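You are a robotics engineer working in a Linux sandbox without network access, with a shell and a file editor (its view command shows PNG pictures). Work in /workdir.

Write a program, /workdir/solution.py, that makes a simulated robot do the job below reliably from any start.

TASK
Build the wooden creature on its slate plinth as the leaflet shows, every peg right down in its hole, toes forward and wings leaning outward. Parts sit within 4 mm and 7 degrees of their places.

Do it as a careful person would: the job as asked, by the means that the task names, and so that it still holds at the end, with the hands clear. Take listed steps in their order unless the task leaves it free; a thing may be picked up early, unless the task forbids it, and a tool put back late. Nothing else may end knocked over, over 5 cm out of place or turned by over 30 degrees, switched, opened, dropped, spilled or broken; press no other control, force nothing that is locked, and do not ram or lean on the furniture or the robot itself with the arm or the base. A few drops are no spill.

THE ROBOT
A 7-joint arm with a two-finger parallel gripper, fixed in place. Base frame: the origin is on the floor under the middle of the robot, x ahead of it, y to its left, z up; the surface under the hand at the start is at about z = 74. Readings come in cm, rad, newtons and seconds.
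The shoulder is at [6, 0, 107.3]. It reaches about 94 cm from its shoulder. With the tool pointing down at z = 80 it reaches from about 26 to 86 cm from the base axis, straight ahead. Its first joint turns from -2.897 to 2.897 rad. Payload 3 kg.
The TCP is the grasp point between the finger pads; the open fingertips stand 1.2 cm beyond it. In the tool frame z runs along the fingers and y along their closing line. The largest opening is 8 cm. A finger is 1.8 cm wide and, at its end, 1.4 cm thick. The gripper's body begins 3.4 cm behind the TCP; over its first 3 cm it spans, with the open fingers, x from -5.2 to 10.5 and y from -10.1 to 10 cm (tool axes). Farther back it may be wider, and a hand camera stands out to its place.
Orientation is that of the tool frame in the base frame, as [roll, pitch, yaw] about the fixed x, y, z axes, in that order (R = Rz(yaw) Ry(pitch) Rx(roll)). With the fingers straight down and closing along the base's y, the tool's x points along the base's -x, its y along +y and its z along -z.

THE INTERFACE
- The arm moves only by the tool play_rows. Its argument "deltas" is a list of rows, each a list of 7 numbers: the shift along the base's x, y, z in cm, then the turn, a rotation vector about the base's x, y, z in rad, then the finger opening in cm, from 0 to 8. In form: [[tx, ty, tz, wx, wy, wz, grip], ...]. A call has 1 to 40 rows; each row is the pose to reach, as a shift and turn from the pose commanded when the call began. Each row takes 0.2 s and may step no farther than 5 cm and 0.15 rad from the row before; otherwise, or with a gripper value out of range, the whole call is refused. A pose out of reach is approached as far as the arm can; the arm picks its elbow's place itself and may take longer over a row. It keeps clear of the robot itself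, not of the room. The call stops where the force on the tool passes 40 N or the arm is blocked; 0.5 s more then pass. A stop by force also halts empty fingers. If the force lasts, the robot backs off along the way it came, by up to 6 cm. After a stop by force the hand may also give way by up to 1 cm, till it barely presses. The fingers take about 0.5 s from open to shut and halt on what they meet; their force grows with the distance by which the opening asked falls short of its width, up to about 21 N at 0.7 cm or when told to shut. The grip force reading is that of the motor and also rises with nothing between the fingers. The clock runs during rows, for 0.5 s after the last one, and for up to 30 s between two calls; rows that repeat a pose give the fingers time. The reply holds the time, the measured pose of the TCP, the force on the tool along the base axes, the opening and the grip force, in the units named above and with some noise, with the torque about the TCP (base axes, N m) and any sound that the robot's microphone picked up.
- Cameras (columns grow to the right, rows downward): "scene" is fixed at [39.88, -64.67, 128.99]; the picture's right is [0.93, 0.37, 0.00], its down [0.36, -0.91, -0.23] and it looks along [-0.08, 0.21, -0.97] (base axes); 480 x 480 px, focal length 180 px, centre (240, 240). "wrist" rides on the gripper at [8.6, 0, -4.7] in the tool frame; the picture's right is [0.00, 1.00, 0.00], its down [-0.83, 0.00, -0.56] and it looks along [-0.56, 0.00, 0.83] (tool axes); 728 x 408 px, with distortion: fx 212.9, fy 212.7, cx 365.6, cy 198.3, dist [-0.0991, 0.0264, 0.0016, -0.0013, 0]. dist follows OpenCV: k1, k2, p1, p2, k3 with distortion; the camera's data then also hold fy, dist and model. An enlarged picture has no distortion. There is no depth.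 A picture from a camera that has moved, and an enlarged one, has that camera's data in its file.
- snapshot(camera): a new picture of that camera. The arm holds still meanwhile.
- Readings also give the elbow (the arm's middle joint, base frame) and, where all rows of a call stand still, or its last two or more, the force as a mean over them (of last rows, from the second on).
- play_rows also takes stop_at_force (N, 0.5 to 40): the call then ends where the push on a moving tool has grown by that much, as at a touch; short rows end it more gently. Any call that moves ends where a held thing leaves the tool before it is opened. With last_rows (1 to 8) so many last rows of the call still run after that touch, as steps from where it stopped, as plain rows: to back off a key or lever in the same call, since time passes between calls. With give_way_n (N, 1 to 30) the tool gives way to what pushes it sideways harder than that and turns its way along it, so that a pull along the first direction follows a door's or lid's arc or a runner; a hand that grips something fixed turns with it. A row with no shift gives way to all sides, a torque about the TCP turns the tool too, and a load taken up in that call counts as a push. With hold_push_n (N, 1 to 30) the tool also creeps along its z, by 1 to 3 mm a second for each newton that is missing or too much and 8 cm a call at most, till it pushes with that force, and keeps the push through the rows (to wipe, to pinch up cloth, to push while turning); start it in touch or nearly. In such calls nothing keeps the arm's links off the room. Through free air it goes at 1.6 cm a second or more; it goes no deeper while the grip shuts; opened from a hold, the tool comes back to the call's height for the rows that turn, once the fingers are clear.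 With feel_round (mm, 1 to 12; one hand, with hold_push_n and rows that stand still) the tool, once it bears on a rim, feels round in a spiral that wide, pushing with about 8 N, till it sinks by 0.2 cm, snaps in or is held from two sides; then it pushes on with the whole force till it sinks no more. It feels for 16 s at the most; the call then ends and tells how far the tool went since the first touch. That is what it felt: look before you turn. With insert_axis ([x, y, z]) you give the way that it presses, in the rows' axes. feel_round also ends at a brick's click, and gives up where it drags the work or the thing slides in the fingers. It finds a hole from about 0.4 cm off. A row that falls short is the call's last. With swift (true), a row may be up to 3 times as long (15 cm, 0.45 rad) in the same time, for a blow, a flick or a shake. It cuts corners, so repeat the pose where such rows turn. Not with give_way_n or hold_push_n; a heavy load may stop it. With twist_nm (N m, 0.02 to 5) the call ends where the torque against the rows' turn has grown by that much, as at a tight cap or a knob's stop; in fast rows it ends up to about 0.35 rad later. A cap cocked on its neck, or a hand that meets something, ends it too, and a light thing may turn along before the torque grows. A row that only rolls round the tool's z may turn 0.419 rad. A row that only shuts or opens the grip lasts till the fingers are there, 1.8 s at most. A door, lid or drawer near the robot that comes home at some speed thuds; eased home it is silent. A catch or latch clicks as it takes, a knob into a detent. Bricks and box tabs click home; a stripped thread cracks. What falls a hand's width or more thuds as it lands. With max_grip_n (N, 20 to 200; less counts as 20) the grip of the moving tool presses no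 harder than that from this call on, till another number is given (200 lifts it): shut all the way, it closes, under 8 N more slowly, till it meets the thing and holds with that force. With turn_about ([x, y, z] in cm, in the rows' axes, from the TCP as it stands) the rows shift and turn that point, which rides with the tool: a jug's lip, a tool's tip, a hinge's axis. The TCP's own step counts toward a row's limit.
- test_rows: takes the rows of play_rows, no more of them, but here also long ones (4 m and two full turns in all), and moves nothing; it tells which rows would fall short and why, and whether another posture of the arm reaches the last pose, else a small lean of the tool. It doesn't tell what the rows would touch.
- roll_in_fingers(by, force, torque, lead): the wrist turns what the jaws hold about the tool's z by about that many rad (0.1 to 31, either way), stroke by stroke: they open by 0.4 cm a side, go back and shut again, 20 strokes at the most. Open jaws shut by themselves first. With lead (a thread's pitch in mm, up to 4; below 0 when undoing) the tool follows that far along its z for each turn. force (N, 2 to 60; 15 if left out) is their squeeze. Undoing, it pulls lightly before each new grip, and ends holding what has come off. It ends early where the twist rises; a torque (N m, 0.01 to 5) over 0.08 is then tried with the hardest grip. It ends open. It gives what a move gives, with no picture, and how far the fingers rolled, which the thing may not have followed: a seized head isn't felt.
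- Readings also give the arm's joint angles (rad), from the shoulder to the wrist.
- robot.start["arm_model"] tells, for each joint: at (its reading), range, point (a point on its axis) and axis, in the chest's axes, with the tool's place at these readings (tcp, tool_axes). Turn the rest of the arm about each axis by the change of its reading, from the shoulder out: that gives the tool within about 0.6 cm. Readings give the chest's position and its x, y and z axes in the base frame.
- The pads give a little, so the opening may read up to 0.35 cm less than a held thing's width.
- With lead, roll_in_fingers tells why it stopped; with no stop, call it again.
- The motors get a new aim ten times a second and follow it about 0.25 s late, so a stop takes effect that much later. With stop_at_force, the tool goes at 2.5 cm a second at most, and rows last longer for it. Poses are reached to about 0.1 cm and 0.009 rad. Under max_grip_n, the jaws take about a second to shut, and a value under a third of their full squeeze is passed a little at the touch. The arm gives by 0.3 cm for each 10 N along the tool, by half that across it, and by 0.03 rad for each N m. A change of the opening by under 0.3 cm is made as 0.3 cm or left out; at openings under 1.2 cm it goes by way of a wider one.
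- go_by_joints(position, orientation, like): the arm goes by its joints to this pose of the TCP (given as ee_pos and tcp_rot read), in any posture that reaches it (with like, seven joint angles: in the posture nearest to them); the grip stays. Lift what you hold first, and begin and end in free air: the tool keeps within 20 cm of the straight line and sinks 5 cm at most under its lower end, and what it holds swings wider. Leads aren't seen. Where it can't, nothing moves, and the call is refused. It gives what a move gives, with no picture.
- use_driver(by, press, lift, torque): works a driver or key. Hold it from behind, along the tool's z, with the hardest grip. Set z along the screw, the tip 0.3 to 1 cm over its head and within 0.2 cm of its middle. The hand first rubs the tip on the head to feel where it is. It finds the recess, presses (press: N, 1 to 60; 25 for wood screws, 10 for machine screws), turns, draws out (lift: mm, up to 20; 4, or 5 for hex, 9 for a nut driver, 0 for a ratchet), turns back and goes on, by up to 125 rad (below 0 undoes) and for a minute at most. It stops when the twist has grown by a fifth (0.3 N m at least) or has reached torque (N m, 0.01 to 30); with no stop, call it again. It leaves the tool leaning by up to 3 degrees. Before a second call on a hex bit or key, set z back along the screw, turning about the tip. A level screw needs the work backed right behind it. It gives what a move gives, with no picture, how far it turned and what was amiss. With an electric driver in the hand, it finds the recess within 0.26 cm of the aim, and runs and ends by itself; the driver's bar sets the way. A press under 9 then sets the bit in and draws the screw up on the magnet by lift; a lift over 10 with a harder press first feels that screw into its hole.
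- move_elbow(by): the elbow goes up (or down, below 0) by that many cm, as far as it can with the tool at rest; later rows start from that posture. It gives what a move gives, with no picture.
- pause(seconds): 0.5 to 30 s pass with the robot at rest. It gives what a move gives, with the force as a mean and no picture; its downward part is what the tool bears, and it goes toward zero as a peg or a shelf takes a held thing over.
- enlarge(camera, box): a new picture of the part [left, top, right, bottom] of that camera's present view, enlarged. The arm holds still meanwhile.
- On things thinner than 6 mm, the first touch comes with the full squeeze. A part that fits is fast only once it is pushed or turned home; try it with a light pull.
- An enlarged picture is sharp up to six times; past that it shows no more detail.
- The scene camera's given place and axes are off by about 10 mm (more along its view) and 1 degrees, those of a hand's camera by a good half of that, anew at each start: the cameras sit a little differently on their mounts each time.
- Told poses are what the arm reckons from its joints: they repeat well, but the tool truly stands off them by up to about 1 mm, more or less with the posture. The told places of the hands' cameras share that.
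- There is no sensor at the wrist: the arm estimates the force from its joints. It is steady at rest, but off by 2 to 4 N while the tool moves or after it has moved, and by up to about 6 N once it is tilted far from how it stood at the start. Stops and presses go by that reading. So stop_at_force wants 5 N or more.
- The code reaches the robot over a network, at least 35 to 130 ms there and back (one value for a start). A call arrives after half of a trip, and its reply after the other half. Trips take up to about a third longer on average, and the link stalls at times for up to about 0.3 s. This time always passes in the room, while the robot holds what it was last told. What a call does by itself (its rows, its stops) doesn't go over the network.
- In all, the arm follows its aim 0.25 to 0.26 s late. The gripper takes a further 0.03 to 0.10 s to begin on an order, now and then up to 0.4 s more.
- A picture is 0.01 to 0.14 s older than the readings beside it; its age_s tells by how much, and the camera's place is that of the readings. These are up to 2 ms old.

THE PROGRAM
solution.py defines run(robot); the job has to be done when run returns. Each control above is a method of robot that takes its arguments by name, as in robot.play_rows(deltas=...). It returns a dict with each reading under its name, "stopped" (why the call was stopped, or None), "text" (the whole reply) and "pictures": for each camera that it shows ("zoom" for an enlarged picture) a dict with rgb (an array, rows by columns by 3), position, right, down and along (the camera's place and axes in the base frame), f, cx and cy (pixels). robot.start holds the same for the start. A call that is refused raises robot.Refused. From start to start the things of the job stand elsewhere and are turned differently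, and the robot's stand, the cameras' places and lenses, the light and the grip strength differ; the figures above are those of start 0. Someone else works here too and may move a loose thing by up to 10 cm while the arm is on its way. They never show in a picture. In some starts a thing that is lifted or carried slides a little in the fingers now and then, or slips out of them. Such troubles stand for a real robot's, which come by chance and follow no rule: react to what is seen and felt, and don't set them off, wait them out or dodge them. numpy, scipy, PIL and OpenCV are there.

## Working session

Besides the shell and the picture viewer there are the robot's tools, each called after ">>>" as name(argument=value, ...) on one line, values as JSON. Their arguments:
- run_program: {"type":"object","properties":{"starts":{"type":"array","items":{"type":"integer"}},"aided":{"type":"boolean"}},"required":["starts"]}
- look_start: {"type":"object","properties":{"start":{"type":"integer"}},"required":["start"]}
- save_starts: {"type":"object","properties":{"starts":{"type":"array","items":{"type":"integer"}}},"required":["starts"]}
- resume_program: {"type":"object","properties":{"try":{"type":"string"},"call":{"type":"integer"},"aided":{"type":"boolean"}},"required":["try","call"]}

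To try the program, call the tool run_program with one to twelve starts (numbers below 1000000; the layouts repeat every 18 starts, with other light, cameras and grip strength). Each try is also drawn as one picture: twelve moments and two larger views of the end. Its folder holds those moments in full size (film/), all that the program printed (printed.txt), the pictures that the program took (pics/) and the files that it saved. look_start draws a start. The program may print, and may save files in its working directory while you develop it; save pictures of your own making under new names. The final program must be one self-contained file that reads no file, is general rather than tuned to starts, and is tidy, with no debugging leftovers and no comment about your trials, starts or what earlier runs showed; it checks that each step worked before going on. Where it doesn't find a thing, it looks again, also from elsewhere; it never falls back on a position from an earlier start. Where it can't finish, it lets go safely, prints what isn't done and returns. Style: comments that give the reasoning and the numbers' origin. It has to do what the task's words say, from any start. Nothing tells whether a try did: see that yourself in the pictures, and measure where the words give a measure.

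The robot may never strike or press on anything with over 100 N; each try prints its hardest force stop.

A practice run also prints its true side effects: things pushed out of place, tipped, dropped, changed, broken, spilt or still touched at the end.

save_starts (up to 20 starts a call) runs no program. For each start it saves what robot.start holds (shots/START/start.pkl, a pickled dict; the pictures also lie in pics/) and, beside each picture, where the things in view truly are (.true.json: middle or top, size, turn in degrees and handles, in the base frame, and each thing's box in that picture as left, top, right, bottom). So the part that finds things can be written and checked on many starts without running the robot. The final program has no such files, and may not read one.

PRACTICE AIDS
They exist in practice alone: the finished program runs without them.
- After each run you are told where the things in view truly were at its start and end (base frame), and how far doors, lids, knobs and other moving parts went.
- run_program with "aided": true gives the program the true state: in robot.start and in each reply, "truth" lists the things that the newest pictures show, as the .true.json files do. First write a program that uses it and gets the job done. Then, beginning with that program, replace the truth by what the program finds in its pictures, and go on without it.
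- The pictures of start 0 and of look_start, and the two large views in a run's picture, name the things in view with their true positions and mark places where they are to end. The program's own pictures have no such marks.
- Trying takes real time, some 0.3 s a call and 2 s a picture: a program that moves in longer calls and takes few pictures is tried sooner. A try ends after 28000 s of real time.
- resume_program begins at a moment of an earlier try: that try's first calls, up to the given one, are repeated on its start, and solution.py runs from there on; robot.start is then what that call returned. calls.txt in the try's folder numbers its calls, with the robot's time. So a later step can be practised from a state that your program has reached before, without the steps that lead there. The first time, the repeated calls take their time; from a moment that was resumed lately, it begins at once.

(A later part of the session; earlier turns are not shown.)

>>> run_program(starts=[37,44,52,53,60,67])

```text
start 37: the program ran to its end; ended at 1403 s after 1055 calls; force stops 0; side effects: none; picture: runs/037_start37/film.png
truly, at the start (base frame, cm): slim front leg middle [70.0, 7.7, 75.3], turned 116.0 degrees; slim front leg middle [82.7, 42.1, 75.0], turned -170.0 degrees; big hind leg middle [65.8, 18.2, 78.0], turned 94.0 degrees; big hind leg middle [79.8, -5.1, 78.0], turned -34.0 degrees; creature body middle [56.0, -8.6, 77.1], turned -90.0 degrees; creature neck middle [68.6, 37.1, 75.8], turned 179.0 degrees; plumed tail middle [75.0, -3.8, 79.7], turned -90.0 degrees; red crest middle [65.0, -20.1, 77.1], turned -90.0 degrees; orange crest middle [56.0, -20.6, 76.6], turned -90.0 degrees; left wing middle [70.1, -16.0, 74.9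], turned 0.0 degrees; right wing middle [71.7, 50.9, 75.0], turned -135.0 degrees; yellow ruff middle [56.0, 37.5, 75.9], turned -90.0 degrees; creature head middle [55.5, 50.8, 76.1], turned -138.0 degrees; cream horn middle [45.2, 26.7, 74.7], turned 67.0 degrees
truly, at the end (base frame, cm): slim front leg middle [57.0, 16.1, 79.4], turned -90.0 degrees; big hind leg middle [60.0, 8.6, 79.4], turned -90.0 degrees; big hind leg middle [57.0, 8.6, 79.4], turned -90.0 degrees; creature body middle [58.4, 12.0, 84.3], turned -90.0 degrees; plumed tail middle [58.4, 4.3, 90.0], turned -90.0 degrees; red crest middle [58.4, 11.3, 87.5], turned -90.0 degrees; orange crest middle [58.4, 9.2, 87.0], turned -90.0 degrees; left wing middle [55.6, 11.3, 89.8], turned -90.0 degrees; right wing middle [61.3, 11.3, 89.8], turned -90.0 degrees; yellow ruff middle [58.5, 18.0, 90.4], turned -94.0 degrees; creature head middle [58.5, 19.4, 92.4], turned -93.0 degrees; cream horn middle [57.4, 17.7, 95.3], turned 26.0 degrees; cream horn middle [59.5, 17.6, 95.3], turned 16.0 degrees; slate plinth middle [58.5, 12.0, 75.9], turned -90.0 degrees; model parts board middle [66.0, 12.0, 75.2], turned -90.0 degrees
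Setback: the fingers did not close on the horn as they should
The creature is built.
wall 1514 cpu 192 MB 403

start 44: the program ran to its end; ended at 1419 s after 1058 calls; force stops 0; side effects: none; picture: runs/037_start44/film.png
truly, at the start (base frame, cm): slim front leg middle [73.2, 38.3, 75.3], turned 78.0 degrees; slim front leg middle [69.6, 58.9, 75.3], turned 134.0 degrees; big hind leg middle [66.3, 27.8, 78.0], turned 97.0 degrees; big hind leg middle [70.4, 10.4, 78.0], turned -72.0 degrees; creature body middle [56.0, 6.4, 77.1], turned -90.0 degrees; creature neck middle [78.3, 48.9, 75.8], turned -93.0 degrees; plumed tail middle [75.0, 11.2, 79.7], turned -90.0 degrees; red crest middle [65.0, -5.1, 77.1], turned -90.0 degrees; orange crest middle [56.0, -5.6, 76.6], turned -90.0 degrees; left wing middle [80.5, 8.7, 74.7], turned -46.0 degrees; right wing middle [65.9, 50.9, 76.2], turned -30.0 degrees; yellow ruff middle [56.0, 52.5, 75.9], turned -90.0 degrees; creature head middle [58.7, 40.9, 76.3], turned -38.0 degrees; cream horn middle [42.8, 58.1, 74.7], turned 116.0 degrees; cream horn middle [79.6, 44.0, 75.3], turned 18.0 degrees; folded red t-shirt middle [60.0, -26.5, 77.1], turned -89.0 degrees
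truly, at the end (base frame, cm): slim front leg middle [57.0, 31.1, 79.4], turned -90.0 degrees; big hind leg middle [57.0, 23.5, 79.4], turned -90.0 degrees; creature body middle [58.5, 26.9, 84.3], turned -90.0 degrees; creature neck middle [58.5, 31.9, 88.5], turned -90.0 degrees; plumed tail middle [58.5, 19.2, 90.0], turned -90.0 degrees; red crest middle [58.5, 26.2, 87.5], turned -90.0 degrees; orange crest middle [58.5, 24.1, 87.0], turned -90.0 degrees; left wing middle [55.7, 26.2, 89.8], turned -90.0 degrees; right wing middle [61.3, 26.3, 89.8], turned -90.0 degrees; yellow ruff middle [58.5, 32.8, 90.4], turned -90.0 degrees; creature head middle [58.5, 34.3, 92.4], turned -90.0 degrees; cream horn middle [57.5, 32.5, 95.3], turned -22.0 degrees; cream horn middle [59.6, 32.5, 95.3], turned 29.0 degrees; slate plinth middle [58.5, 27.0, 75.9], turned -90.0 degrees; model parts board middle [66.0, 27.0, 75.2], turned -90.0 degrees; creature leaflet middle [93.5, 32.0, 87.3], turned -90.0 degrees
Setback: the horn is not where it was
The creature is built.
wall 1427 cpu 179 MB 395

start 52: the program ran to its end; ended at 1082 s after 856 calls; force stops 0; side effects: none; picture: runs/037_start52/film.png
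truly, at the start (base frame, cm): slim front leg middle [44.9, -58.6, 75.3], turned 120.0 degrees; slim front leg middle [69.0, -45.1, 75.3], turned -110.0 degrees; big hind leg middle [54.0, -49.4, 78.0], turned -125.0 degrees; big hind leg middle [41.8, -50.5, 78.0], turned 45.0 degrees; creature body middle [22.9, -56.3, 77.1], turned -135.0 degrees; creature neck middle [77.7, -35.0, 75.8], turned 21.0 degrees; plumed tail middle [39.7, -66.4, 79.7], turned -135.0 degrees; red crest middle [21.1, -70.8, 77.1], turned -135.0 degrees; orange crest middle [14.5, -64.7, 76.6], turned -135.0 degrees; left wing middle [28.6, -73.0, 76.0], turned -139.0 degrees; right wing middle [76.0, -23.2, 75.6], turned -29.0 degrees; yellow ruff middle [55.5, -23.7, 75.9], turned -135.0 degrees; creature head middle [37.3, -13.5, 75.7], turned 22.0 degrees; cream horn middle [64.5, -16.4, 75.3], turned 161.0 degrees; cream horn middle [77.6, -29.7, 75.3], turned 37.0 degrees
truly, at the end (base frame, cm): creature body middle [39.3, -43.5, 84.3], turned -135.0 degrees; creature neck middle [42.8, -40.1, 88.5], turned -135.0 degrees; plumed tail middle [33.8, -48.9, 90.0], turned -135.0 degrees; red crest middle [38.8, -44.1, 87.5], turned -136.0 degrees; orange crest middle [37.3, -45.5, 87.0], turned -136.0 degrees; left wing middle [36.8, -42.0, 89.8], turned -135.0 degrees; right wing middle [75.9, -25.4, 75.6], turned 72.0 degrees; yellow ruff middle [55.5, -23.7, 75.9], turned -135.0 degrees; cream horn middle [64.5, -16.4, 75.3], turned 161.0 degrees; cream horn middle [77.7, -29.7, 75.3], turned 34.0 degrees; slate plinth middle [39.3, -43.5, 75.9], turned -135.0 degrees; model parts board middle [44.5, -48.8, 75.2], turned -135.0 degrees; creature leaflet middle [67.5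, -64.7, 87.3], turned -135.0 degrees
Setback: the front leg slipped out of the fingers
Setback: the arm was stopped on its way (stopped in row 10: the held thing left the tool; the commanded pose is now the measured one)
Setback: the fingers did not close on the right wing as they should
Traceback (most recent call last):
  File "solution.py", line 1917, in search
    self.parts += filter(None, self.examine(shapes, spot, field, self.things(), hints)[:1])
                               ~~~~~~~~~~~~^^^^^^^^^^^^^^^^^^^^^^^^^^^^^^^^^^^^^^^^^^^
  File "solution.py", line 1844, in examine
    fits += self.recognise(shapes, spot, views, others, within=max(field - 2, 3))
            ~~~~~~~~~~~~~~^^^^^^^^^^^^^^^^^^^^^^^^^^^^^^^^^^^^^^^^^^^^^^^^^^^^^^^
  File "solution.py", line 1808, in recognise
    for score, T in tumbled_guesses(views, shape, spot, within, others, self.furniture.plus(others))]
                    ~~~~~~~~~~~~~~~^^^^^^^^^^^^^^^^^^^^^^^^^^^^^^^^^^^^^^^^^^^^^^^^^^^^^^^^^^^^^^^^^
  File "solution.py", line 914, in tumbled_guesses
    scores += view.sample(corner + shift + scale * moved, cv2.matchTemplate(square, template, cv2.TM_CCORR))
                                                          ~~~~~~~~~~~~~~~~~^^^^^^^^^^^^^^^^^^^^^^^^^^^^^^^^
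cv2.error: OpenCV(4.12.0) /io/opencv/modules/imgproc/src/templmatch.cpp:1179: error: (-215:Assertion failed) _img.size().height <= _templ.size().height && _img.size().width <= _templ.size().width in function 'matchTemplate'

wall 1214 cpu 130 MB 327

start 53: the program ran to its end; ended at 1471 s after 1096 calls; force stops 0; side effects: none; picture: runs/037_start53/film.png
truly, at the start (base frame, cm): slim front leg middle [75.1, 0.4, 75.3], turned 85.0 degrees; slim front leg middle [70.3, 36.1, 75.3], turned -86.0 degrees; big hind leg middle [69.3, -2.9, 78.0], turned 49.0 degrees; big hind leg middle [71.5, 10.2, 78.0], turned -10.0 degrees; creature body middle [56.0, -13.5, 77.1], turned -90.0 degrees; creature neck middle [70.4, 40.9, 75.8], turned -69.0 degrees; plumed tail middle [75.0, -8.8, 79.7], turned -90.0 degrees; red crest middle [65.0, -25.1, 77.1], turned -90.0 degrees; orange crest middle [56.0, -25.5, 76.6], turned -90.0 degrees; left wing middle [72.6, -15.4, 74.9], turned -34.0 degrees; right wing middle [81.4, 44.9, 75.2], turned -61.0 degrees; yellow ruff middle [56.0, 32.5, 75.9], turned -90.0 degrees; creature head middle [38.7, 32.5, 75.7], turned -122.0 degrees; cream horn middle [49.3, 21.3, 74.7], turned -78.0 degrees
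truly, at the end (base frame, cm): slim front leg middle [57.0, 11.1, 79.4], turned -90.0 degrees; big hind leg middle [60.0, 3.6, 79.4], turned -90.0 degrees; big hind leg middle [57.0, 3.6, 79.4], turned -90.0 degrees; creature body middle [58.5, 7.0, 84.3], turned -90.0 degrees; creature neck middle [58.5, 12.0, 88.5], turned -90.0 degrees; plumed tail middle [58.5, -0.7, 90.0], turned -90.0 degrees; red crest middle [58.5, 6.2, 87.5], turned -89.0 degrees; orange crest middle [58.5, 4.1, 87.0], turned -90.0 degrees; left wing middle [55.6, 6.3, 89.8], turned -90.0 degrees; right wing middle [61.3, 6.3, 89.8], turned -90.0 degrees; yellow ruff middle [58.5, 13.0, 90.4], turned -90.0 degrees; creature head middle [58.5, 14.4, 92.4], turned -90.0 degrees; cream horn middle [57.4, 12.8, 95.3], turned -17.0 degrees; cream horn middle [59.5, 12.8, 95.3], turned -22.0 degrees; slate plinth middle [58.5, 7.0, 75.9], turned -90.0 degrees; model parts board middle [66.0, 7.0, 75.2], turned -90.0 degrees
Setback: the arm was stopped on its way (stopped in row 6: the held thing left the tool; the commanded pose is now the measured one)
Setback: the left wing slipped out of the fingers
The creature is built.
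wall 1561 cpu 185 MB 344

start 60: the program ran to its end; ended at 1386 s after 1047 calls; force stops 0; side effects: none; picture: runs/037_start60/film.png
truly, at the start (base frame, cm): slim front leg middle [78.4, -1.2, 75.3], turned 56.0 degrees; slim front leg middle [65.3, 18.7, 75.3], turned 91.0 degrees; big hind leg middle [67.9, -14.2, 78.0], turned -177.0 degrees; big hind leg middle [72.4, -27.0, 78.0], turned -39.0 degrees; creature body middle [56.0, -18.5, 77.1], turned -90.0 degrees; creature neck middle [71.7, 22.9, 75.8], turned -146.0 degrees; plumed tail middle [75.0, -13.8, 79.7], turned -90.0 degrees; red crest middle [65.0, -30.1, 77.1], turned -90.0 degrees; orange crest middle [56.0, -30.6, 76.6], turned -90.0 degrees; left wing middle [82.1, -24.9, 74.6], turned -103.0 degrees; right wing middle [77.8, 39.3, 75.1], turned -172.0 degrees; yellow ruff middle [56.0, 27.5, 75.9], turned -90.0 degrees; creature head middle [58.2, 18.9, 76.3], turned 34.0 degrees; cream horn middle [55.8, 41.5, 74.7], turned -176.0 degrees; cream horn middle [69.1, 35.3, 75.3], turned -114.0 degrees; slate plinth middle [58.5, 2.0, 75.9], turned -90.0 degrees
truly, at the end (base frame, cm): slim front leg middle [57.0, 6.1, 79.4], turned -89.0 degrees; big hind leg middle [57.0, -1.4, 79.4], turned -89.0 degrees; big hind leg middle [60.0, -1.4, 79.4], turned -90.0 degrees; creature body middle [58.5, 2.0, 84.3], turned -90.0 degrees; creature neck middle [58.5, 7.0, 88.5], turned -90.0 degrees; plumed tail middle [58.5, -5.7, 90.0], turned -90.0 degrees; red crest middle [58.5, 1.3, 87.5], turned -90.0 degrees; orange crest middle [58.5, -0.8, 87.0], turned -90.0 degrees; left wing middle [55.7, 1.3, 89.8], turned -90.0 degrees; right wing middle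 [61.3, 1.4, 89.8], turned -90.0 degrees; yellow ruff middle [58.5, 8.0, 90.4], turned -90.0 degrees; creature head middle [58.5, 9.5, 92.4], turned -90.0 degrees; cream horn middle [57.4, 7.8, 95.3], turned 130.0 degrees; cream horn middle [59.5, 7.8, 95.3], turned -36.0 degrees; slate plinth middle [58.5, 2.0, 75.9], turned -90.0 degrees; model parts board middle [66.0, 2.0, 75.2], turned -90.0 degrees
Setback: the arm was stopped on its way (stopped in row 24: the held thing left the tool; the commanded pose is now the measured one)
Setback: the fingers did not close on the right wing as they should
Setback: the horn is not where it was
The creature is built.
wall 1471 cpu 162 MB 359

start 67: the program ran to its end; ended at 1220 s after 909 calls; force stops 0; side effects: none; picture: runs/037_start67/film.png
truly, at the start (base frame, cm): slim front leg middle [68.7, 8.6, 75.3], turned -111.0 degrees; slim front leg middle [67.0, 21.8, 75.3], turned -28.0 degrees; big hind leg middle [67.1, -6.6, 78.0], turned 63.0 degrees; big hind leg middle [73.3, -2.8, 78.0], turned -144.0 degrees; creature body middle [56.0, -18.6, 77.1], turned -90.0 degrees; creature neck middle [79.7, 18.1, 75.8], turned -135.0 degrees; plumed tail middle [75.0, -13.8, 79.7], turned -90.0 degrees; red crest middle [65.0, -30.1, 77.1], turned -90.0 degrees; left wing middle [71.3, -24.5, 75.7], turned -170.0 degrees; right wing middle [78.9, 27.9, 75.1], turned -80.0 degrees; yellow ruff middle [56.0, 27.5, 75.9], turned -90.0 degrees; creature head middle [47.6, 34.3, 75.7], turned -176.0 degrees; cream horn middle [56.1, 39.7, 75.3], turned 91.0 degrees; cream horn middle [78.1, 38.2, 75.3], turned -58.0 degrees; folded red t-shirt middle [60.0, -51.5, 77.1], turned -89.0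 degrees; folded red t-shirt middle [61.0, -51.1, 75.0], turned -91.0 degrees
truly, at the end (base frame, cm): slim front leg middle [57.0, 6.1, 79.4], turned -90.0 degrees; slim front leg middle [60.0, 6.1, 79.4], turned -90.0 degrees; big hind leg middle [57.0, -1.5, 79.4], turned -90.0 degrees; creature body middle [58.5, 1.9, 84.3], turned -90.0 degrees; creature neck middle [58.5, 6.9, 88.5], turned -90.0 degrees; plumed tail middle [58.6, -5.8, 90.0], turned -90.0 degrees; red crest middle [58.5, 1.2, 87.5], turned -90.0 degrees; orange crest middle [58.5, -0.9, 87.0], turned -90.0 degrees; left wing middle [55.7, 1.1, 89.8], turned -90.0 degrees; right wing middle [61.3, 1.3, 89.8], turned -90.0 degrees; yellow ruff middle [58.5, 7.9, 90.4], turned -90.0 degrees; creature head middle [58.5, 9.4, 92.4], turned -90.0 degrees; cream horn middle [59.6, 7.7, 95.3], turned -125.0 degrees; cream horn middle [57.5, 7.7, 95.3], turned 52.0 degrees; slate plinth middle [58.5, 2.0, 75.9], turned -90.0 degrees; model parts board middle [66.0, 2.0, 75.2], turned -90.0 degrees
Setback: the arm finds no way in
Setback: the horn is no longer where it was
The creature is built.
wall 1290 cpu 117 MB 351
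```

```bash
cd /workdir && cat dev/src/30_vision.py
```

```text
# ---------------------------------------------------------------------------- pictures

def ramp(x, low, high):
    return np.clip((x - low) / (high - low), 0, 1)


def tint(rgb):
    """Redness, blueness and lightness of colours that are scaled so that the grey mat reads 100."""
    r, g, b = np.moveaxis(np.log(np.maximum(rgb, 0) + 10), -1, 0)
    return r - g, b - g, (r + g + b) / 3 - np.log(110)


def likeness(colour, rgb):
    """From 0 to 1, how much pixels look like a paint. The ramps lie between the paints' measured tints."""
    red, blue, light = tint(rgb)
    if colour == "teal":
        return ramp(-red, 0.2, 0.45)
    if colour == "purple":
        return ramp(blue, 0.15, 0.35) * ramp(red, 0.03, 0.15)
    if colour == "yellow":
        return ramp(-blue, 0.6, 0.85) * ramp(-red, -0.42, -0.3)
    if colour == "orange":
        return ramp(red - blue, 0.95, 1.25) * ramp(red, 0.3, 0.42) * ramp(-blue - 0.7 * red, 0.0, 0.2)
    if colour == "red":
        return ramp(red, 0.65, 0.9)
    if colour in ("peg", "holder"):
        return ramp(red - blue, 0.15, 0.35) * ramp(-red, -0.9, -0.7) * ramp(-blue, 0.0, 0.1)
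    if colour == "cream":
        return ramp(red - blue, 0.05, 0.14) * ramp(-red, -0.3, -0.2) * ramp(-blue, 0.0, 0.06)
    if colour == "grey":
        return ramp(-np.hypot(red, blue), -0.22, -0.1)
    return np.ones_like(light)


class View:
    """A picture as an ideal pinhole camera would have taken it, and that camera's pose."""

    def __init__(self, picture, mount=np.eye(4), grey=(130, 130, 130), blockers=()):
        self.f, self.centre = picture["f"], np.array([picture["cx"], picture["cy"]]) - 0.5
        self.raw = picture["rgb"]
        if picture.get("dist") is not None:
            lens = np.array([[self.f, 0, self.centre[0]], [0, picture["fy"], self.centre[1]], [0, 0, 1]])
            ideal = lens.copy()
            ideal[1, 1] = self.f
            self.raw = cv2.undistort(self.raw, lens, np.asarray(picture["dist"], float), None, ideal)
        self.size = np.array(self.raw.shape[1::-1])
        axes = Rotation.from_matrix(np.c_[picture["right"], picture["down"], picture["along"]]).as_matrix()
        self.told = pose(picture["position"], axes)
        self.T = self.told @ mount
        self.blockers = list(blockers)      # the gripper, and what it holds
        self.balance(grey)

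    def balance(self, grey):
        self.rgb = cv2.GaussianBlur(self.raw.astype(np.float32), (0, 0), 0.7) * (100 / np.float32(grey))
        self.masks = {}

    def project(self, points, T=None):
        """Pixels and depths."""
        T = self.T if T is None else T
        local = (points - T[:3, 3]) @ T[:3, :3]
        depth = np.maximum(local[..., 2], 0.5)
        return self.centre + self.f * local[..., :2] / depth[..., None], depth

    def on_level(self, pixels, z):
        ray = np.insert((np.asarray(pixels) - self.centre) / self.f, 2, 1, axis=-1) @ self.T[:3, :3].T
        return self.T[:3, 3] + ray * ((z - self.T[2, 3]) / np.minimum(ray[..., 2:], -1e-3))

    def shows(self, pixels, border=2):
        return np.all((pixels > border) & (pixels < self.size - 1 - border), axis=-1)

    def sample(self, pixels, image=None):
        pixels = pixels.astype(np.float32)
        return cv2.remap(self.rgb if image is None else image, pixels[..., 0], pixels[..., 1],
                         cv2.INTER_LINEAR, borderMode=cv2.BORDER_REPLICATE)

    def mask(self, colour):
        if colour not in self.masks:
            like = likeness(colour, self.rgb)
            if colour == "cream":   # its hue is nearly the table's, but it holds more blue than what is around it
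                size = int(2.2 * self.f / (self.T[2, 3] - TABLE)) | 1
                blue = cv2.GaussianBlur(np.log(self.rgb[..., 2] + 10), (0, 0), 1)
                like *= ramp(cv2.morphologyEx(blue, cv2.MORPH_TOPHAT, np.ones((size, size))), 0.07, 0.17)
            self.masks[colour] = like.astype(np.float32)
        return self.masks[colour]

    def paint(self, shape):
        return self.mask(shape.colour) + (self.mask("orange") if shape is TAIL else 0)

    def outlines(self, shape, T):
        """The outlines of the shape's colours in the picture, the far ones first."""
        seen = sorted(((*self.project(carry(T, corners)), colour) for corners, colour in shape.patches),
                      key=lambda patch: -patch[1].mean())
        return [(cv2.convexHull(pixels.astype(np.float32))[:, 0], colour) for pixels, _, colour in seen]

    def covered(self, things, margin=0, bare=True):
        """The pixels that these things take up; without bare, only those with the things' main paint."""
        image = np.zeros(self.raw.shape[:2], np.uint8)
        for thing in things:
            for outline, colour in self.outlines(thing.shape, thing.T):
                cv2.fillConvexPoly(image, np.round(outline).astype(np.int32), int(bare or colour not in ("peg", "pale")))
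        return cv2.dilate(image, np.ones((2 * margin + 1,) * 2)) > 0


# ---------------------------------------------------------------------------- fitting models to edges

def in_the_way(view, shape, T, others):
    """Those of the other things that may hide a part of the shape."""
    eye, middle = view.T[:3, 3], carry(T, shape.middle)
    sight = middle - eye
    return [other for other in [*view.blockers, *others] if np.linalg.norm(
        other.middle - eye - sight * np.clip((other.middle - eye) @ sight / (sight @ sight), 0, 1)
    ) < shape.radius + other.shape.radius]


def visible_edges(view, shape, T, others=()):
    """The edge samples that the view should show: their numbers, their places, and the way outward."""
    s = shape.samples
    eye = carry(inverse(T), view.T[:3, 3])
    sight = unit(eye - s["at"])
    f1, f2 = (s["n1"] * sight).sum(1), (s["n2"] * sight).sum(1)
    outline = s["kind"] == Shape.OUTLINE
    k = np.flatnonzero(np.where(outline, f1 * f2 < 0, f1 > 0.2) & (np.abs((s["along"] * sight).sum(1)) < 0.95))
    k = k[view.shows(view.project(carry(T, s["at"][k]))[0], 6)]
    k = k[~shape.hides(eye, s["at"][k])]
    n1, n2, kind = s["n1"][k], s["n2"][k], s["kind"][k, None]
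    out = unit(np.cross(s["along"][k], sight[k]))
    out *= np.sign((out * np.where(kind == Shape.OUTLINE, n1 + n2, n2)).sum(1))[:, None]
    # A rounded edge stands back from the sharp one by its radius times this.
    back = ((n1 + n2) * out).sum(1) / np.maximum(1 + (n1 * n2).sum(1), 0.3) - 1
    at = s["at"][k] - out * (s["rounding"][k] * np.maximum(back, 0))[:, None]
    clear = np.ones(len(k), bool)
    for other in in_the_way(view, shape, T, others):
        into = inverse(other.T)
        clear &= ~other.shape.hides(carry(into, view.T[:3, 3]), carry(into @ T, at + 0.3 * sight[k]), -0.03)
    return k[clear], at[clear], out[clear]


def in_sight(view, shape, T, others):
    """Whether the view should show enough of the shape's edges (4 cm of them) to judge by."""
    return len(visible_edges(view, shape, T, others)[0]) > 26


def match_edges(view, shape, T, reach, others=()):
    """Searches across each visible edge, up to reach cm either way, for its image.

    Gives the samples' numbers and own places, the pixels found, the search directions and weights.
    """
    k, at, out = visible_edges(view, shape, T, others)
    if len(k) == 0:
        return k, at, np.zeros((0, 2)), np.zeros((0, 2)), np.zeros(0)
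    s = shape.samples
    u, depth = view.project(carry(T, at))
    along = unit(view.project(carry(T, at + 0.01 * s["along"][k]))[0] - u)
    normal = np.c_[along[:, 1], -along[:, 0]]
    normal *= np.sign((normal * (view.project(carry(T, at + 0.01 * out))[0] - u)).sum(1))[:, None]
    span = max(reach * view.f / np.median(depth), 1.5)
    step = max(0.75, span / 16)
    half = int(np.ceil(span / step))
    offsets = np.arange(-half - 4, half + 5) * step
    line = u[:, None] + offsets[None, :, None] * normal[:, None]
    rgb = sum(view.sample(line + t * along[:, None]) for t in (-1.5, 0, 1.5)) / 3
    red, blue, light = tint(rgb)

    def jump(x, d):
        return x[:, 4 + d:x.shape[1] - 4 + d] - x[:, 4 - d:x.shape[1] - 4 - d]

    kind, colour = s["kind"][k, None], s["colour"][k]
    # Shadows change lightness alone, so along outlines a change of hue counts for more.
    strength = np.where(kind == Shape.RIM, np.maximum(-jump(light, 2), 0),
                        np.sqrt(jump(red, 2) ** 2 + jump(blue, 2) ** 2 + 0.3 * jump(light, 2) ** 2))
    like = np.ones(light.shape)
    for c in set(colour):
        like[colour == c] = likeness(c, rgb[colour == c])
    painted = (colour != "any")[:, None] & (kind != Shape.RIM)
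    fits = np.where(painted, (0.1 + 0.9 * like[:, :-8]) * (1 - 0.65 * like[:, 8:]), 0.5)
    score = strength / (strength + 0.12) * fits
    best = (score * np.exp(-0.4 * (offsets[4:-4] / span) ** 2) * (1 + 0.1 * np.log(strength + 0.01))).argmax(1)
    # Blur mixes the two sides' colours, so the edge lies at the centre of the change in plain RGB.
    rows = np.arange(len(k))[:, None]
    near = rgb[rows, best[:, None] + np.arange(9)]
    slope = np.maximum((np.diff(near, axis=1) * unit(near[:, 6] - near[:, 2])[:, None]).sum(2), 0) ** 2
    slope *= np.exp(-0.5 * ((np.arange(8) - 3.5) / 2.5) ** 2)
    found = offsets[best + 4] + step * (slope @ (np.arange(8) - 3.5)) / (slope.sum(1) + 1e-6)
    return k, at, u + found[:, None] * normal, normal, ramp(score[rows[:, 0], best], 0.05, 0.3)


def fit(shape, T, views, others=(), reaches=(0.5, 0.3, 0.15, 0.1), spread=(1, 1, 1, 0.3, 0.3, 0.3), prior=None,
        frame=None, floor=None):
    """Moves a model until its edges lie on those of the views; gives its pose and the share that agrees.

    spread says how far it may be from the prior pose: shifts of the frame's origin and turns about
    it, in the frame's axes (if left out, the model's middle with the base's axes). floor gives the
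    height under points, for a thing that lies loose.
    """
    prior = T if prior is None else prior
    frame = pose(carry(prior, shape.middle)) if frame is None else frame
    axes, pivot = frame[:3, :3], carry(inverse(prior), frame[:3, 3])
    stiffness = 1 / np.square(spread)
    agree = 0.0
    for reach in reaches:
        matches = [(v, *match_edges(v, shape, T, reach, others)[1:]) for v in views]
        if sum(len(m[1]) for m in matches) < 10:
            return T, 0.0
        for _ in range(5):
            rows, errors, weights, pixels = [], [], [], []
            for view, at, found, normal, weight in matches:
                X = carry(T, at)
                u, depth = view.project(X)
                g = np.c_[normal, -(normal * (u - view.centre)).sum(1) / view.f] @ view.T[:3, :3].T
                rows.append(np.c_[g @ axes, np.cross(X - carry(T, pivot), g) @ axes])
                errors.append((normal * (found - u)).sum(1) * depth / view.f)
                weights.append(weight)
                pixels.append(depth / view.f)
            J, e, w = np.vstack(rows), np.concatenate(errors), np.concatenate(weights)
            # Neighbouring samples share their errors, so each counts as good to 0.7 mm only.
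            robust = w / (1 + (e / max(0.3 * reach, 0.03)) ** 2) ** 2 / 0.07 ** 2
            gone = np.r_[(carry(T, pivot) - frame[:3, 3]) @ axes, turn_vector(T[:3, :3] @ prior[:3, :3].T) @ axes]
            normal_matrix, pull = J.T @ (robust[:, None] * J) + np.diag(stiffness), J.T @ (robust * e) - stiffness * gone
            if floor:
                X = carry(T, shape.corners)
                gaps = X[:, 2] - floor(X)
                low = gaps < gaps.min() + 0.05
                row = np.r_[axes[2], np.cross(X[low].mean(0) - carry(T, pivot), EZ) @ axes]
                weight = 300 / (1 + (max(gaps.min(), 0) / 0.3) ** 2) ** 2      # it may lie on something else
                normal_matrix, pull = normal_matrix + weight * np.outer(row, row), pull - weight * gaps.min() * row
            x = np.linalg.solve(normal_matrix, pull)
            T = shifted(turned_about(T, turn(axes @ x[3:]), carry(T, pivot)), axes @ x[:3])
        agree = float(np.mean((w > 0.3) & (np.abs(e) < 0.045 + 0.5 * np.concatenate(pixels))))
    return T, agree


def paint_share(shape, T, views, others):
    """How well the shape's paint fills its outline (three quarters count as all) and ends there."""
    within, around = [], []
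    for view in views:
        depth = view.project(carry(T, shape.middle))[1]
        near = [other for other in in_the_way(view, shape, T, others) if other.shape.name != "holder"]
        hidden = view.covered([other for other in near if view.project(other.middle)[1] < depth])
        whole = [view.covered([Thing(shape, T), *near * beside], int(margin * view.f / depth) + 1)
                 for beside, margin in ((0, 0.7), (1, 0.1))]
        within.append(view.paint(shape)[view.covered([Thing(shape, T)], bare=False) & ~hidden])
        around.append(view.paint(shape)[whole[0] & ~whole[1]])
    within, around = (np.concatenate([*shares, [0]]).mean() for shares in (within, around))
    return min(1, within / (0.55 if shape is HORN else 0.75)) * (1 - around)


def outside(a, b):
    """For points all over one thing, about how far they lie outside the other."""
    if np.linalg.norm(a.middle - b.middle) > a.shape.radius + b.shape.radius:
        return np.array([np.inf])
    points = carry(inverse(b.T) @ a.T, a.shape.skin(0.4))
    return np.min([(points @ planes[:, :3].T + planes[:, 3]).max(1) for planes in b.shape.planes], 0)


def overlap(a, b, margin=0.15):
    """Whether a good part of one thing lies inside the other, which is widened by the margin."""
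    return max(np.mean(outside(a, b) < margin), np.mean(outside(b, a) < margin)) > 0.2


# ---------------------------------------------------------------------------- finding things

def best_match(features, templates, angles):
    """Slides turned templates over feature maps of the same scale; gives score, row, column and angle.

    Each template is a function of the template's own x and y in cells; its weights add up to zero.
    """
    best = (-np.inf, 0, 0, 0)
    for angle in angles:
        score = sum(cv2.filter2D(feature.astype(np.float32), -1, template(angle).astype(np.float32))
                    for feature, template in zip(features, templates))
        best = max(best, (score.max(), *np.unravel_index(score.argmax(), score.shape), angle))
    return best


def contrast(inside, around, cell, half):
    """A template that takes the mean over some rectangles less the mean over the rest of others."""
    grid = np.stack(np.meshgrid(*[np.arange(-round(half / cell), round(half / cell) + 1) * cell] * 2, indexing="ij"), -1)

    def template(angle):
        x, y = np.moveaxis(grid @ turn(angle * EZ)[:2, :2], -1, 0)
        first, second = (np.any([(x > a) & (x < b) & (y > c) & (y < d) for a, b, c, d in boxes], 0)
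                         for boxes in (inside, around))
        return first / first.sum() - (second & ~first) / (second & ~first).sum()
    return template


def from_above(view, T, cell, half):
    """The picture laid onto the level square around T; gives its tints and the cells' places."""
    steps = np.arange(-half, half + cell / 2, cell)
    places = carry(T, np.stack(np.broadcast_arrays(steps[:, None], steps, 0.0), -1))
    pixels, depth = view.project(places)
    seen = view.shows(pixels) & (depth > 1)
    return [np.where(seen, t, np.median(t[seen]) if seen.any() else 0) for t in tint(view.sample(pixels))], places


def find_board(view):
    """The mat is less warm in hue than the table around it and has teal things on it; the plinth is darker."""
    (red, blue, light), places = from_above(view, pose((40, 0, MAT)), 1.0, 90)
    mat, plinth = (*BOARD_X, *BOARD_Y), (-8.5, 8.5, -4.8, 4.8)
    middling = ramp(blue - red - np.median(blue - red), 0.08, 0.25) * ramp(np.median(light) - light, -0.7, -0.4)
    dark = np.minimum(cv2.medianBlur(light.astype(np.float32), 5) - cv2.blur(light, (25, 25)), 0).clip(-0.3)
    score, i, j, angle = best_match((middling + 4 * ramp(-red, 0.25, 0.45), -dark),
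                                    (contrast([mat], [(-43, 43, -25, 13)], 1.0, 50),
                                     contrast([plinth], [(-12, 12, -9, 7.5)], 1.0, 50)), np.radians(np.arange(0, 360, 3)))
    return pose(places[i, j], turn(angle * EZ)), score


def find_plinth(view, near, within):
    """Looks for the four dark holes, up to some cm from where they are expected."""
    (_, _, light), places = from_above(view, near, 0.15, within + 6)
    holes = [(x - l / 2, x + l / 2, y - 0.54, y + 0.54) for x, l in ((4, 1.08), (-3.4, 1.68)) for y in (-1.5, 1.5)]
    dark = np.minimum(cv2.morphologyEx(light, cv2.MORPH_BLACKHAT, np.ones((15, 15))), 0.5)
    score, i, j, angle = best_match([dark], [contrast(holes, [(-6, 6.5, -3.3, 3.3)], 0.15, 7.5)], np.arange(-7, 8) * 0.035)
    return pose(places[i, j], near[:3, :3] @ turn(angle * EZ)), score


def crossings(view, point):
    """For each pixel, the way in which the colour changes, at twice its angle; of length 1 on a clear edge."""
    tints = cv2.GaussianBlur(np.dstack(tint(view.rgb)), (0, 0), 0.15 * view.f / view.project(point)[1])
    dy, dx = np.gradient(tints, axis=(0, 1))
    return np.dstack([(dx * dx - dy * dy).sum(2), 2 * (dx * dy).sum(2)]) / ((dx * dx + dy * dy).sum(2)[..., None] + 0.01 ** 2)


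def find_slid(things, views, others, within):
    """Finds things that may have slid together on their level, up to so far; gives their change of pose.

    Each shift and turn is rated by how much the pictures change across the things' edges, rather than along them.
    """
    shape, T = joined(things, 0.3), things[0].T
    middle, steps = carry(T, shape.middle), np.arange(-within, within + 0.1, 0.3)
    shifts, turns = np.array([(x, y, 0) for x in steps for y in steps]), np.arange(-12, 13) * 0.35 / shape.radius
    scores = np.zeros((len(turns), len(shifts)))
    for view in views:
        k, at, _ = (values[::3] for values in visible_edges(view, shape, T, others))
        change = crossings(view, middle)
        for row, angle in zip(scores, turns) if len(k) else ():
            turned = turned_about(T, turn(angle * EZ), middle)
            points = carry(turned, at)
            x, y = unit(view.project(points + shape.samples["along"][k] @ turned[:3, :3].T)[0] - view.project(points)[0]).T
            pixels = view.project(np.float32(points + shifts[:, None]))[0]
            row += ((view.sample(pixels, change) * np.c_[y * y - x * x, -2 * x * y]).sum(2) * view.shows(pixels)).sum(1)
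    scores = scores.reshape(len(turns), len(steps), len(steps))
    peaks = np.argsort(-scores * (scores == grey_dilation(scores, 5)), None)[:4]
    starts = [T] + [shifted(turned_about(T, turn(turns[k // len(shifts)] * EZ), middle), shifts[k % len(shifts)]) for k in peaks]
    fits = [fit(shape, start, views, others, (0.4, 0.25, 0.15), (1, 1, 0.01, 0.001, 0.001, 0.1)) for start in starts]
    log("  slid", [(round(a, 2), show(F, T)[0][:2], show(F, T)[1][2]) for F, a in fits])  # DEV
    found, agree = max(fits, key=lambda f: f[1])
    return (found if agree > fits[0][1] + 0.1 else fits[0][0]) @ inverse(T)


def calibrate(views, plinth, mount):
    """The camera's true mount and the plinth's pose that together explain all views of the plinth.

    With each view comes the plinth's pose as fitted to it alone, in the camera's frame.
    """
    matches = [match_edges(view, PLINTH, view.T @ T, 0.1)[1:] for view, T in views]

    def unpack(x):
        return pose(x[:3], turn(x[3:6])), pose(x[6:9], turn(x[9] * EZ))

    def misfit(x, scale):
        mount, plinth = unpack(x)
        errors = []
        for (view, _), (at, found, normal, weight) in zip(views, matches):
            pixels, depth = view.project(carry(plinth, at), view.told @ mount)
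            errors.append(((found - pixels) * normal).sum(1) * depth / view.f * weight)
        errors = np.concatenate(errors) / scale
        errors = scale * np.sign(errors) * np.sqrt(np.log1p(errors ** 2))       # stray matches count little
        # Weak priors: the mount is off by about 6 mm and 0.6 degrees, and the plinth stands on the mat.
        return np.r_[errors, 0.1 * x[:3], 6 * x[3:6], 3 * (x[8] - MAT - PLINTH_HEIGHT)]

    x = np.r_[mount[:3, 3], turn_vector(mount[:3, :3]), plinth[:3, 3], heading(plinth)]
    for scale in (1.0, 0.25, 0.06):
        x = least_squares(misfit, x, args=[scale]).x
    return unpack(x)


def cut_out(view, images, spot, density, half):
    """The square of half cm to all sides of a spot, at so many pixels to the cm; also the scale and shift that lead there."""
    centre, depth = view.project(spot)
    scale, half = density * depth / view.f, int(density * half)
    crop = np.c_[scale * np.eye(2), half - scale * centre]
    return [cv2.warpAffine(cv2.blur(np.float32(image), (max(1, round(1 / scale)),) * 2), crop, (2 * half + 1,) * 2)
            for image in images], scale, crop[:, 2]


def silhouette(view, shape, T, scale):
    """A small drawing of the shape, with 1 for pegs, 2 for its main paint and 3 for cream, and where its corner lies."""
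    outlines = [(outline * scale, colour) for outline, colour in view.outlines(shape, T)]
    corners = np.vstack([outline for outline, _ in outlines])
    corner, size = corners.min(0) - 4, np.ceil(np.ptp(corners, axis=0)).astype(int) + 9
    image = np.zeros(size[::-1], np.uint8)
    for outline, colour in outlines:
        cv2.fillConvexPoly(image, np.round(16 * (outline - corner)).astype(np.int32), {"peg": 1, "pale": 3}.get(colour, 2), shift=4)
    return image, corner


def lying_guesses(view, shape, spot, floor):
    """For each way the shape may lie near the spot, the poses whose outline matches the paint best, with scores."""
    (paint, peg), scale, shift = cut_out(view, (view.paint(shape), view.mask("peg")), spot, 6, 1.5 * shape.radius + 2)
    guesses = []
    for down in shape.rests:
        lying = turn_onto(down, -EZ)
        best = []
        for yaw in np.arange(24) * np.pi / 12:
            R = turn(yaw * EZ) @ lying
            T = pose(spot - R @ shape.middle, R)
            T[2, 3] += floor - carry(T, shape.corners)[:, 2].min()
            image, corner = silhouette(view, shape, T, scale)
            inside, pegs = image == 2, image == 1
            if max(image.shape) >= len(paint) or inside.sum() < 20:
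                continue
            ring = (cv2.dilate(image, np.ones((7, 7))) > 0) & ~inside
            score = cv2.matchTemplate(paint, np.float32(inside / inside.sum() - ring / ring.sum()), cv2.TM_CCORR)
            if pegs.sum() > 10:
                score += 0.15 * (cv2.matchTemplate(peg, np.float32(pegs / pegs.sum()), cv2.TM_CCORR) - 0.7)
            _, top, _, place = cv2.minMaxLoc(score)
            middle = carry(T, shape.middle)
            moved = view.project(middle)[0] + (np.array(place) - shift - corner) / scale
            best.append((top, shifted(T, view.on_level(moved, middle[2]) - middle)))
        peaks = [g for g, before, after in zip(best, best[-1:] + best, best[1:] + best[:1])
                 if g[0] >= max(before[0], after[0])]
        guesses += sorted(peaks, key=lambda g: -g[0])[:3]
    return guesses


def clues(view, shape, spot, known):
    """For each pixel, what speaks for the shape's paint there, for a peg, and for an outline; known things don't count."""
    paint, hidden = view.paint(shape), view.covered([*known, *view.blockers])
    same, warm, edges = np.zeros((3, *paint.shape), np.uint8)
    for thing in known:
        for outline, colour in view.outlines(thing.shape, thing.T):
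            cv2.polylines(edges, [np.int32(outline.round())], True, 1, 7)
            for image in [same] * (colour == shape.colour) + [warm] * (colour not in ("teal", "purple", "any")):
                cv2.fillConvexPoly(image, np.int32(outline.round()), 1)
    peg, against = view.mask("peg"), 1 - HID * hidden       # where a known thing may be in front, the wrong colour says little
    return np.dstack([paint * (1 - SAME * same) - (1 - paint) * against, PEG * (peg * hidden * (1 - warm) - (1 - peg) * against),
                      EDGE * crossings(view, spot) * (1 - edges[..., None])])


def tumbled_guesses(views, shape, spot, within, known, heights):
    """For a part that may have come to rest at any attitude and height near the spot, the poses that suit all views best.

    The scores are shares of the best one.
    """
    images, skin = [clues(view, shape, spot, known) for view in views], thinned(shape.skin(0.4), shape.radius / 3) - shape.middle
    for count in (300, 2000):       # 2000 attitudes leave gaps of about 10 degrees; the first round only narrows the place down
        places = spot + np.moveaxis(np.mgrid[-8:9, -8:9, -8:9], 0, -1).reshape(-1, 17, 3) * within / 8
        squares = [(view, view.project(places)[0] - view.project(spot)[0], *cut_out(view, [image], spot, 4, 1.5 * (within + shape.radius)))
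                   for view, image in zip(views, images)]
        guesses = []
        for R in Rotation.random(count, 0).as_matrix():
            scores, points = 0, skin @ R.T
            for view, moved, (square,), scale, shift in squares:
                image, corner = silhouette(view, shape, pose(spot - R @ shape.middle, R), scale)
                dy, dx = np.gradient(np.float32(image > 0))
                template = np.float32(np.dstack([image == 2, image % 2, dx * dx - dy * dy, 2 * dx * dy]))
                scores += view.sample(corner + shift + scale * moved, cv2.matchTemplate(square, template, cv2.TM_CCORR))
            gaps, loose = (places[..., 2:] + points[:, 2] - heights.top(places[:, :1] + points, layer)[:, None] for layer in (0, 3))
            scores *= np.maximum(1 - 2 * np.mean(gaps < -0.7, 2), 0) * (loose.min(2) < 1)
            guesses.append((scores.max(), pose(places.reshape(-1, 3)[scores.argmax()] - R @ shape.middle, R)))
        guesses.sort(key=lambda guess: -guess[0])
        spot, within = carry(guesses[0][1], shape.middle), 2.5
    return [(score / max(guesses[0][0], 1), T) for score, T in guesses[:32]]
EDGE, PEG, HID, SAME = 6, 1, 0.75, 0.9  # DEV
```

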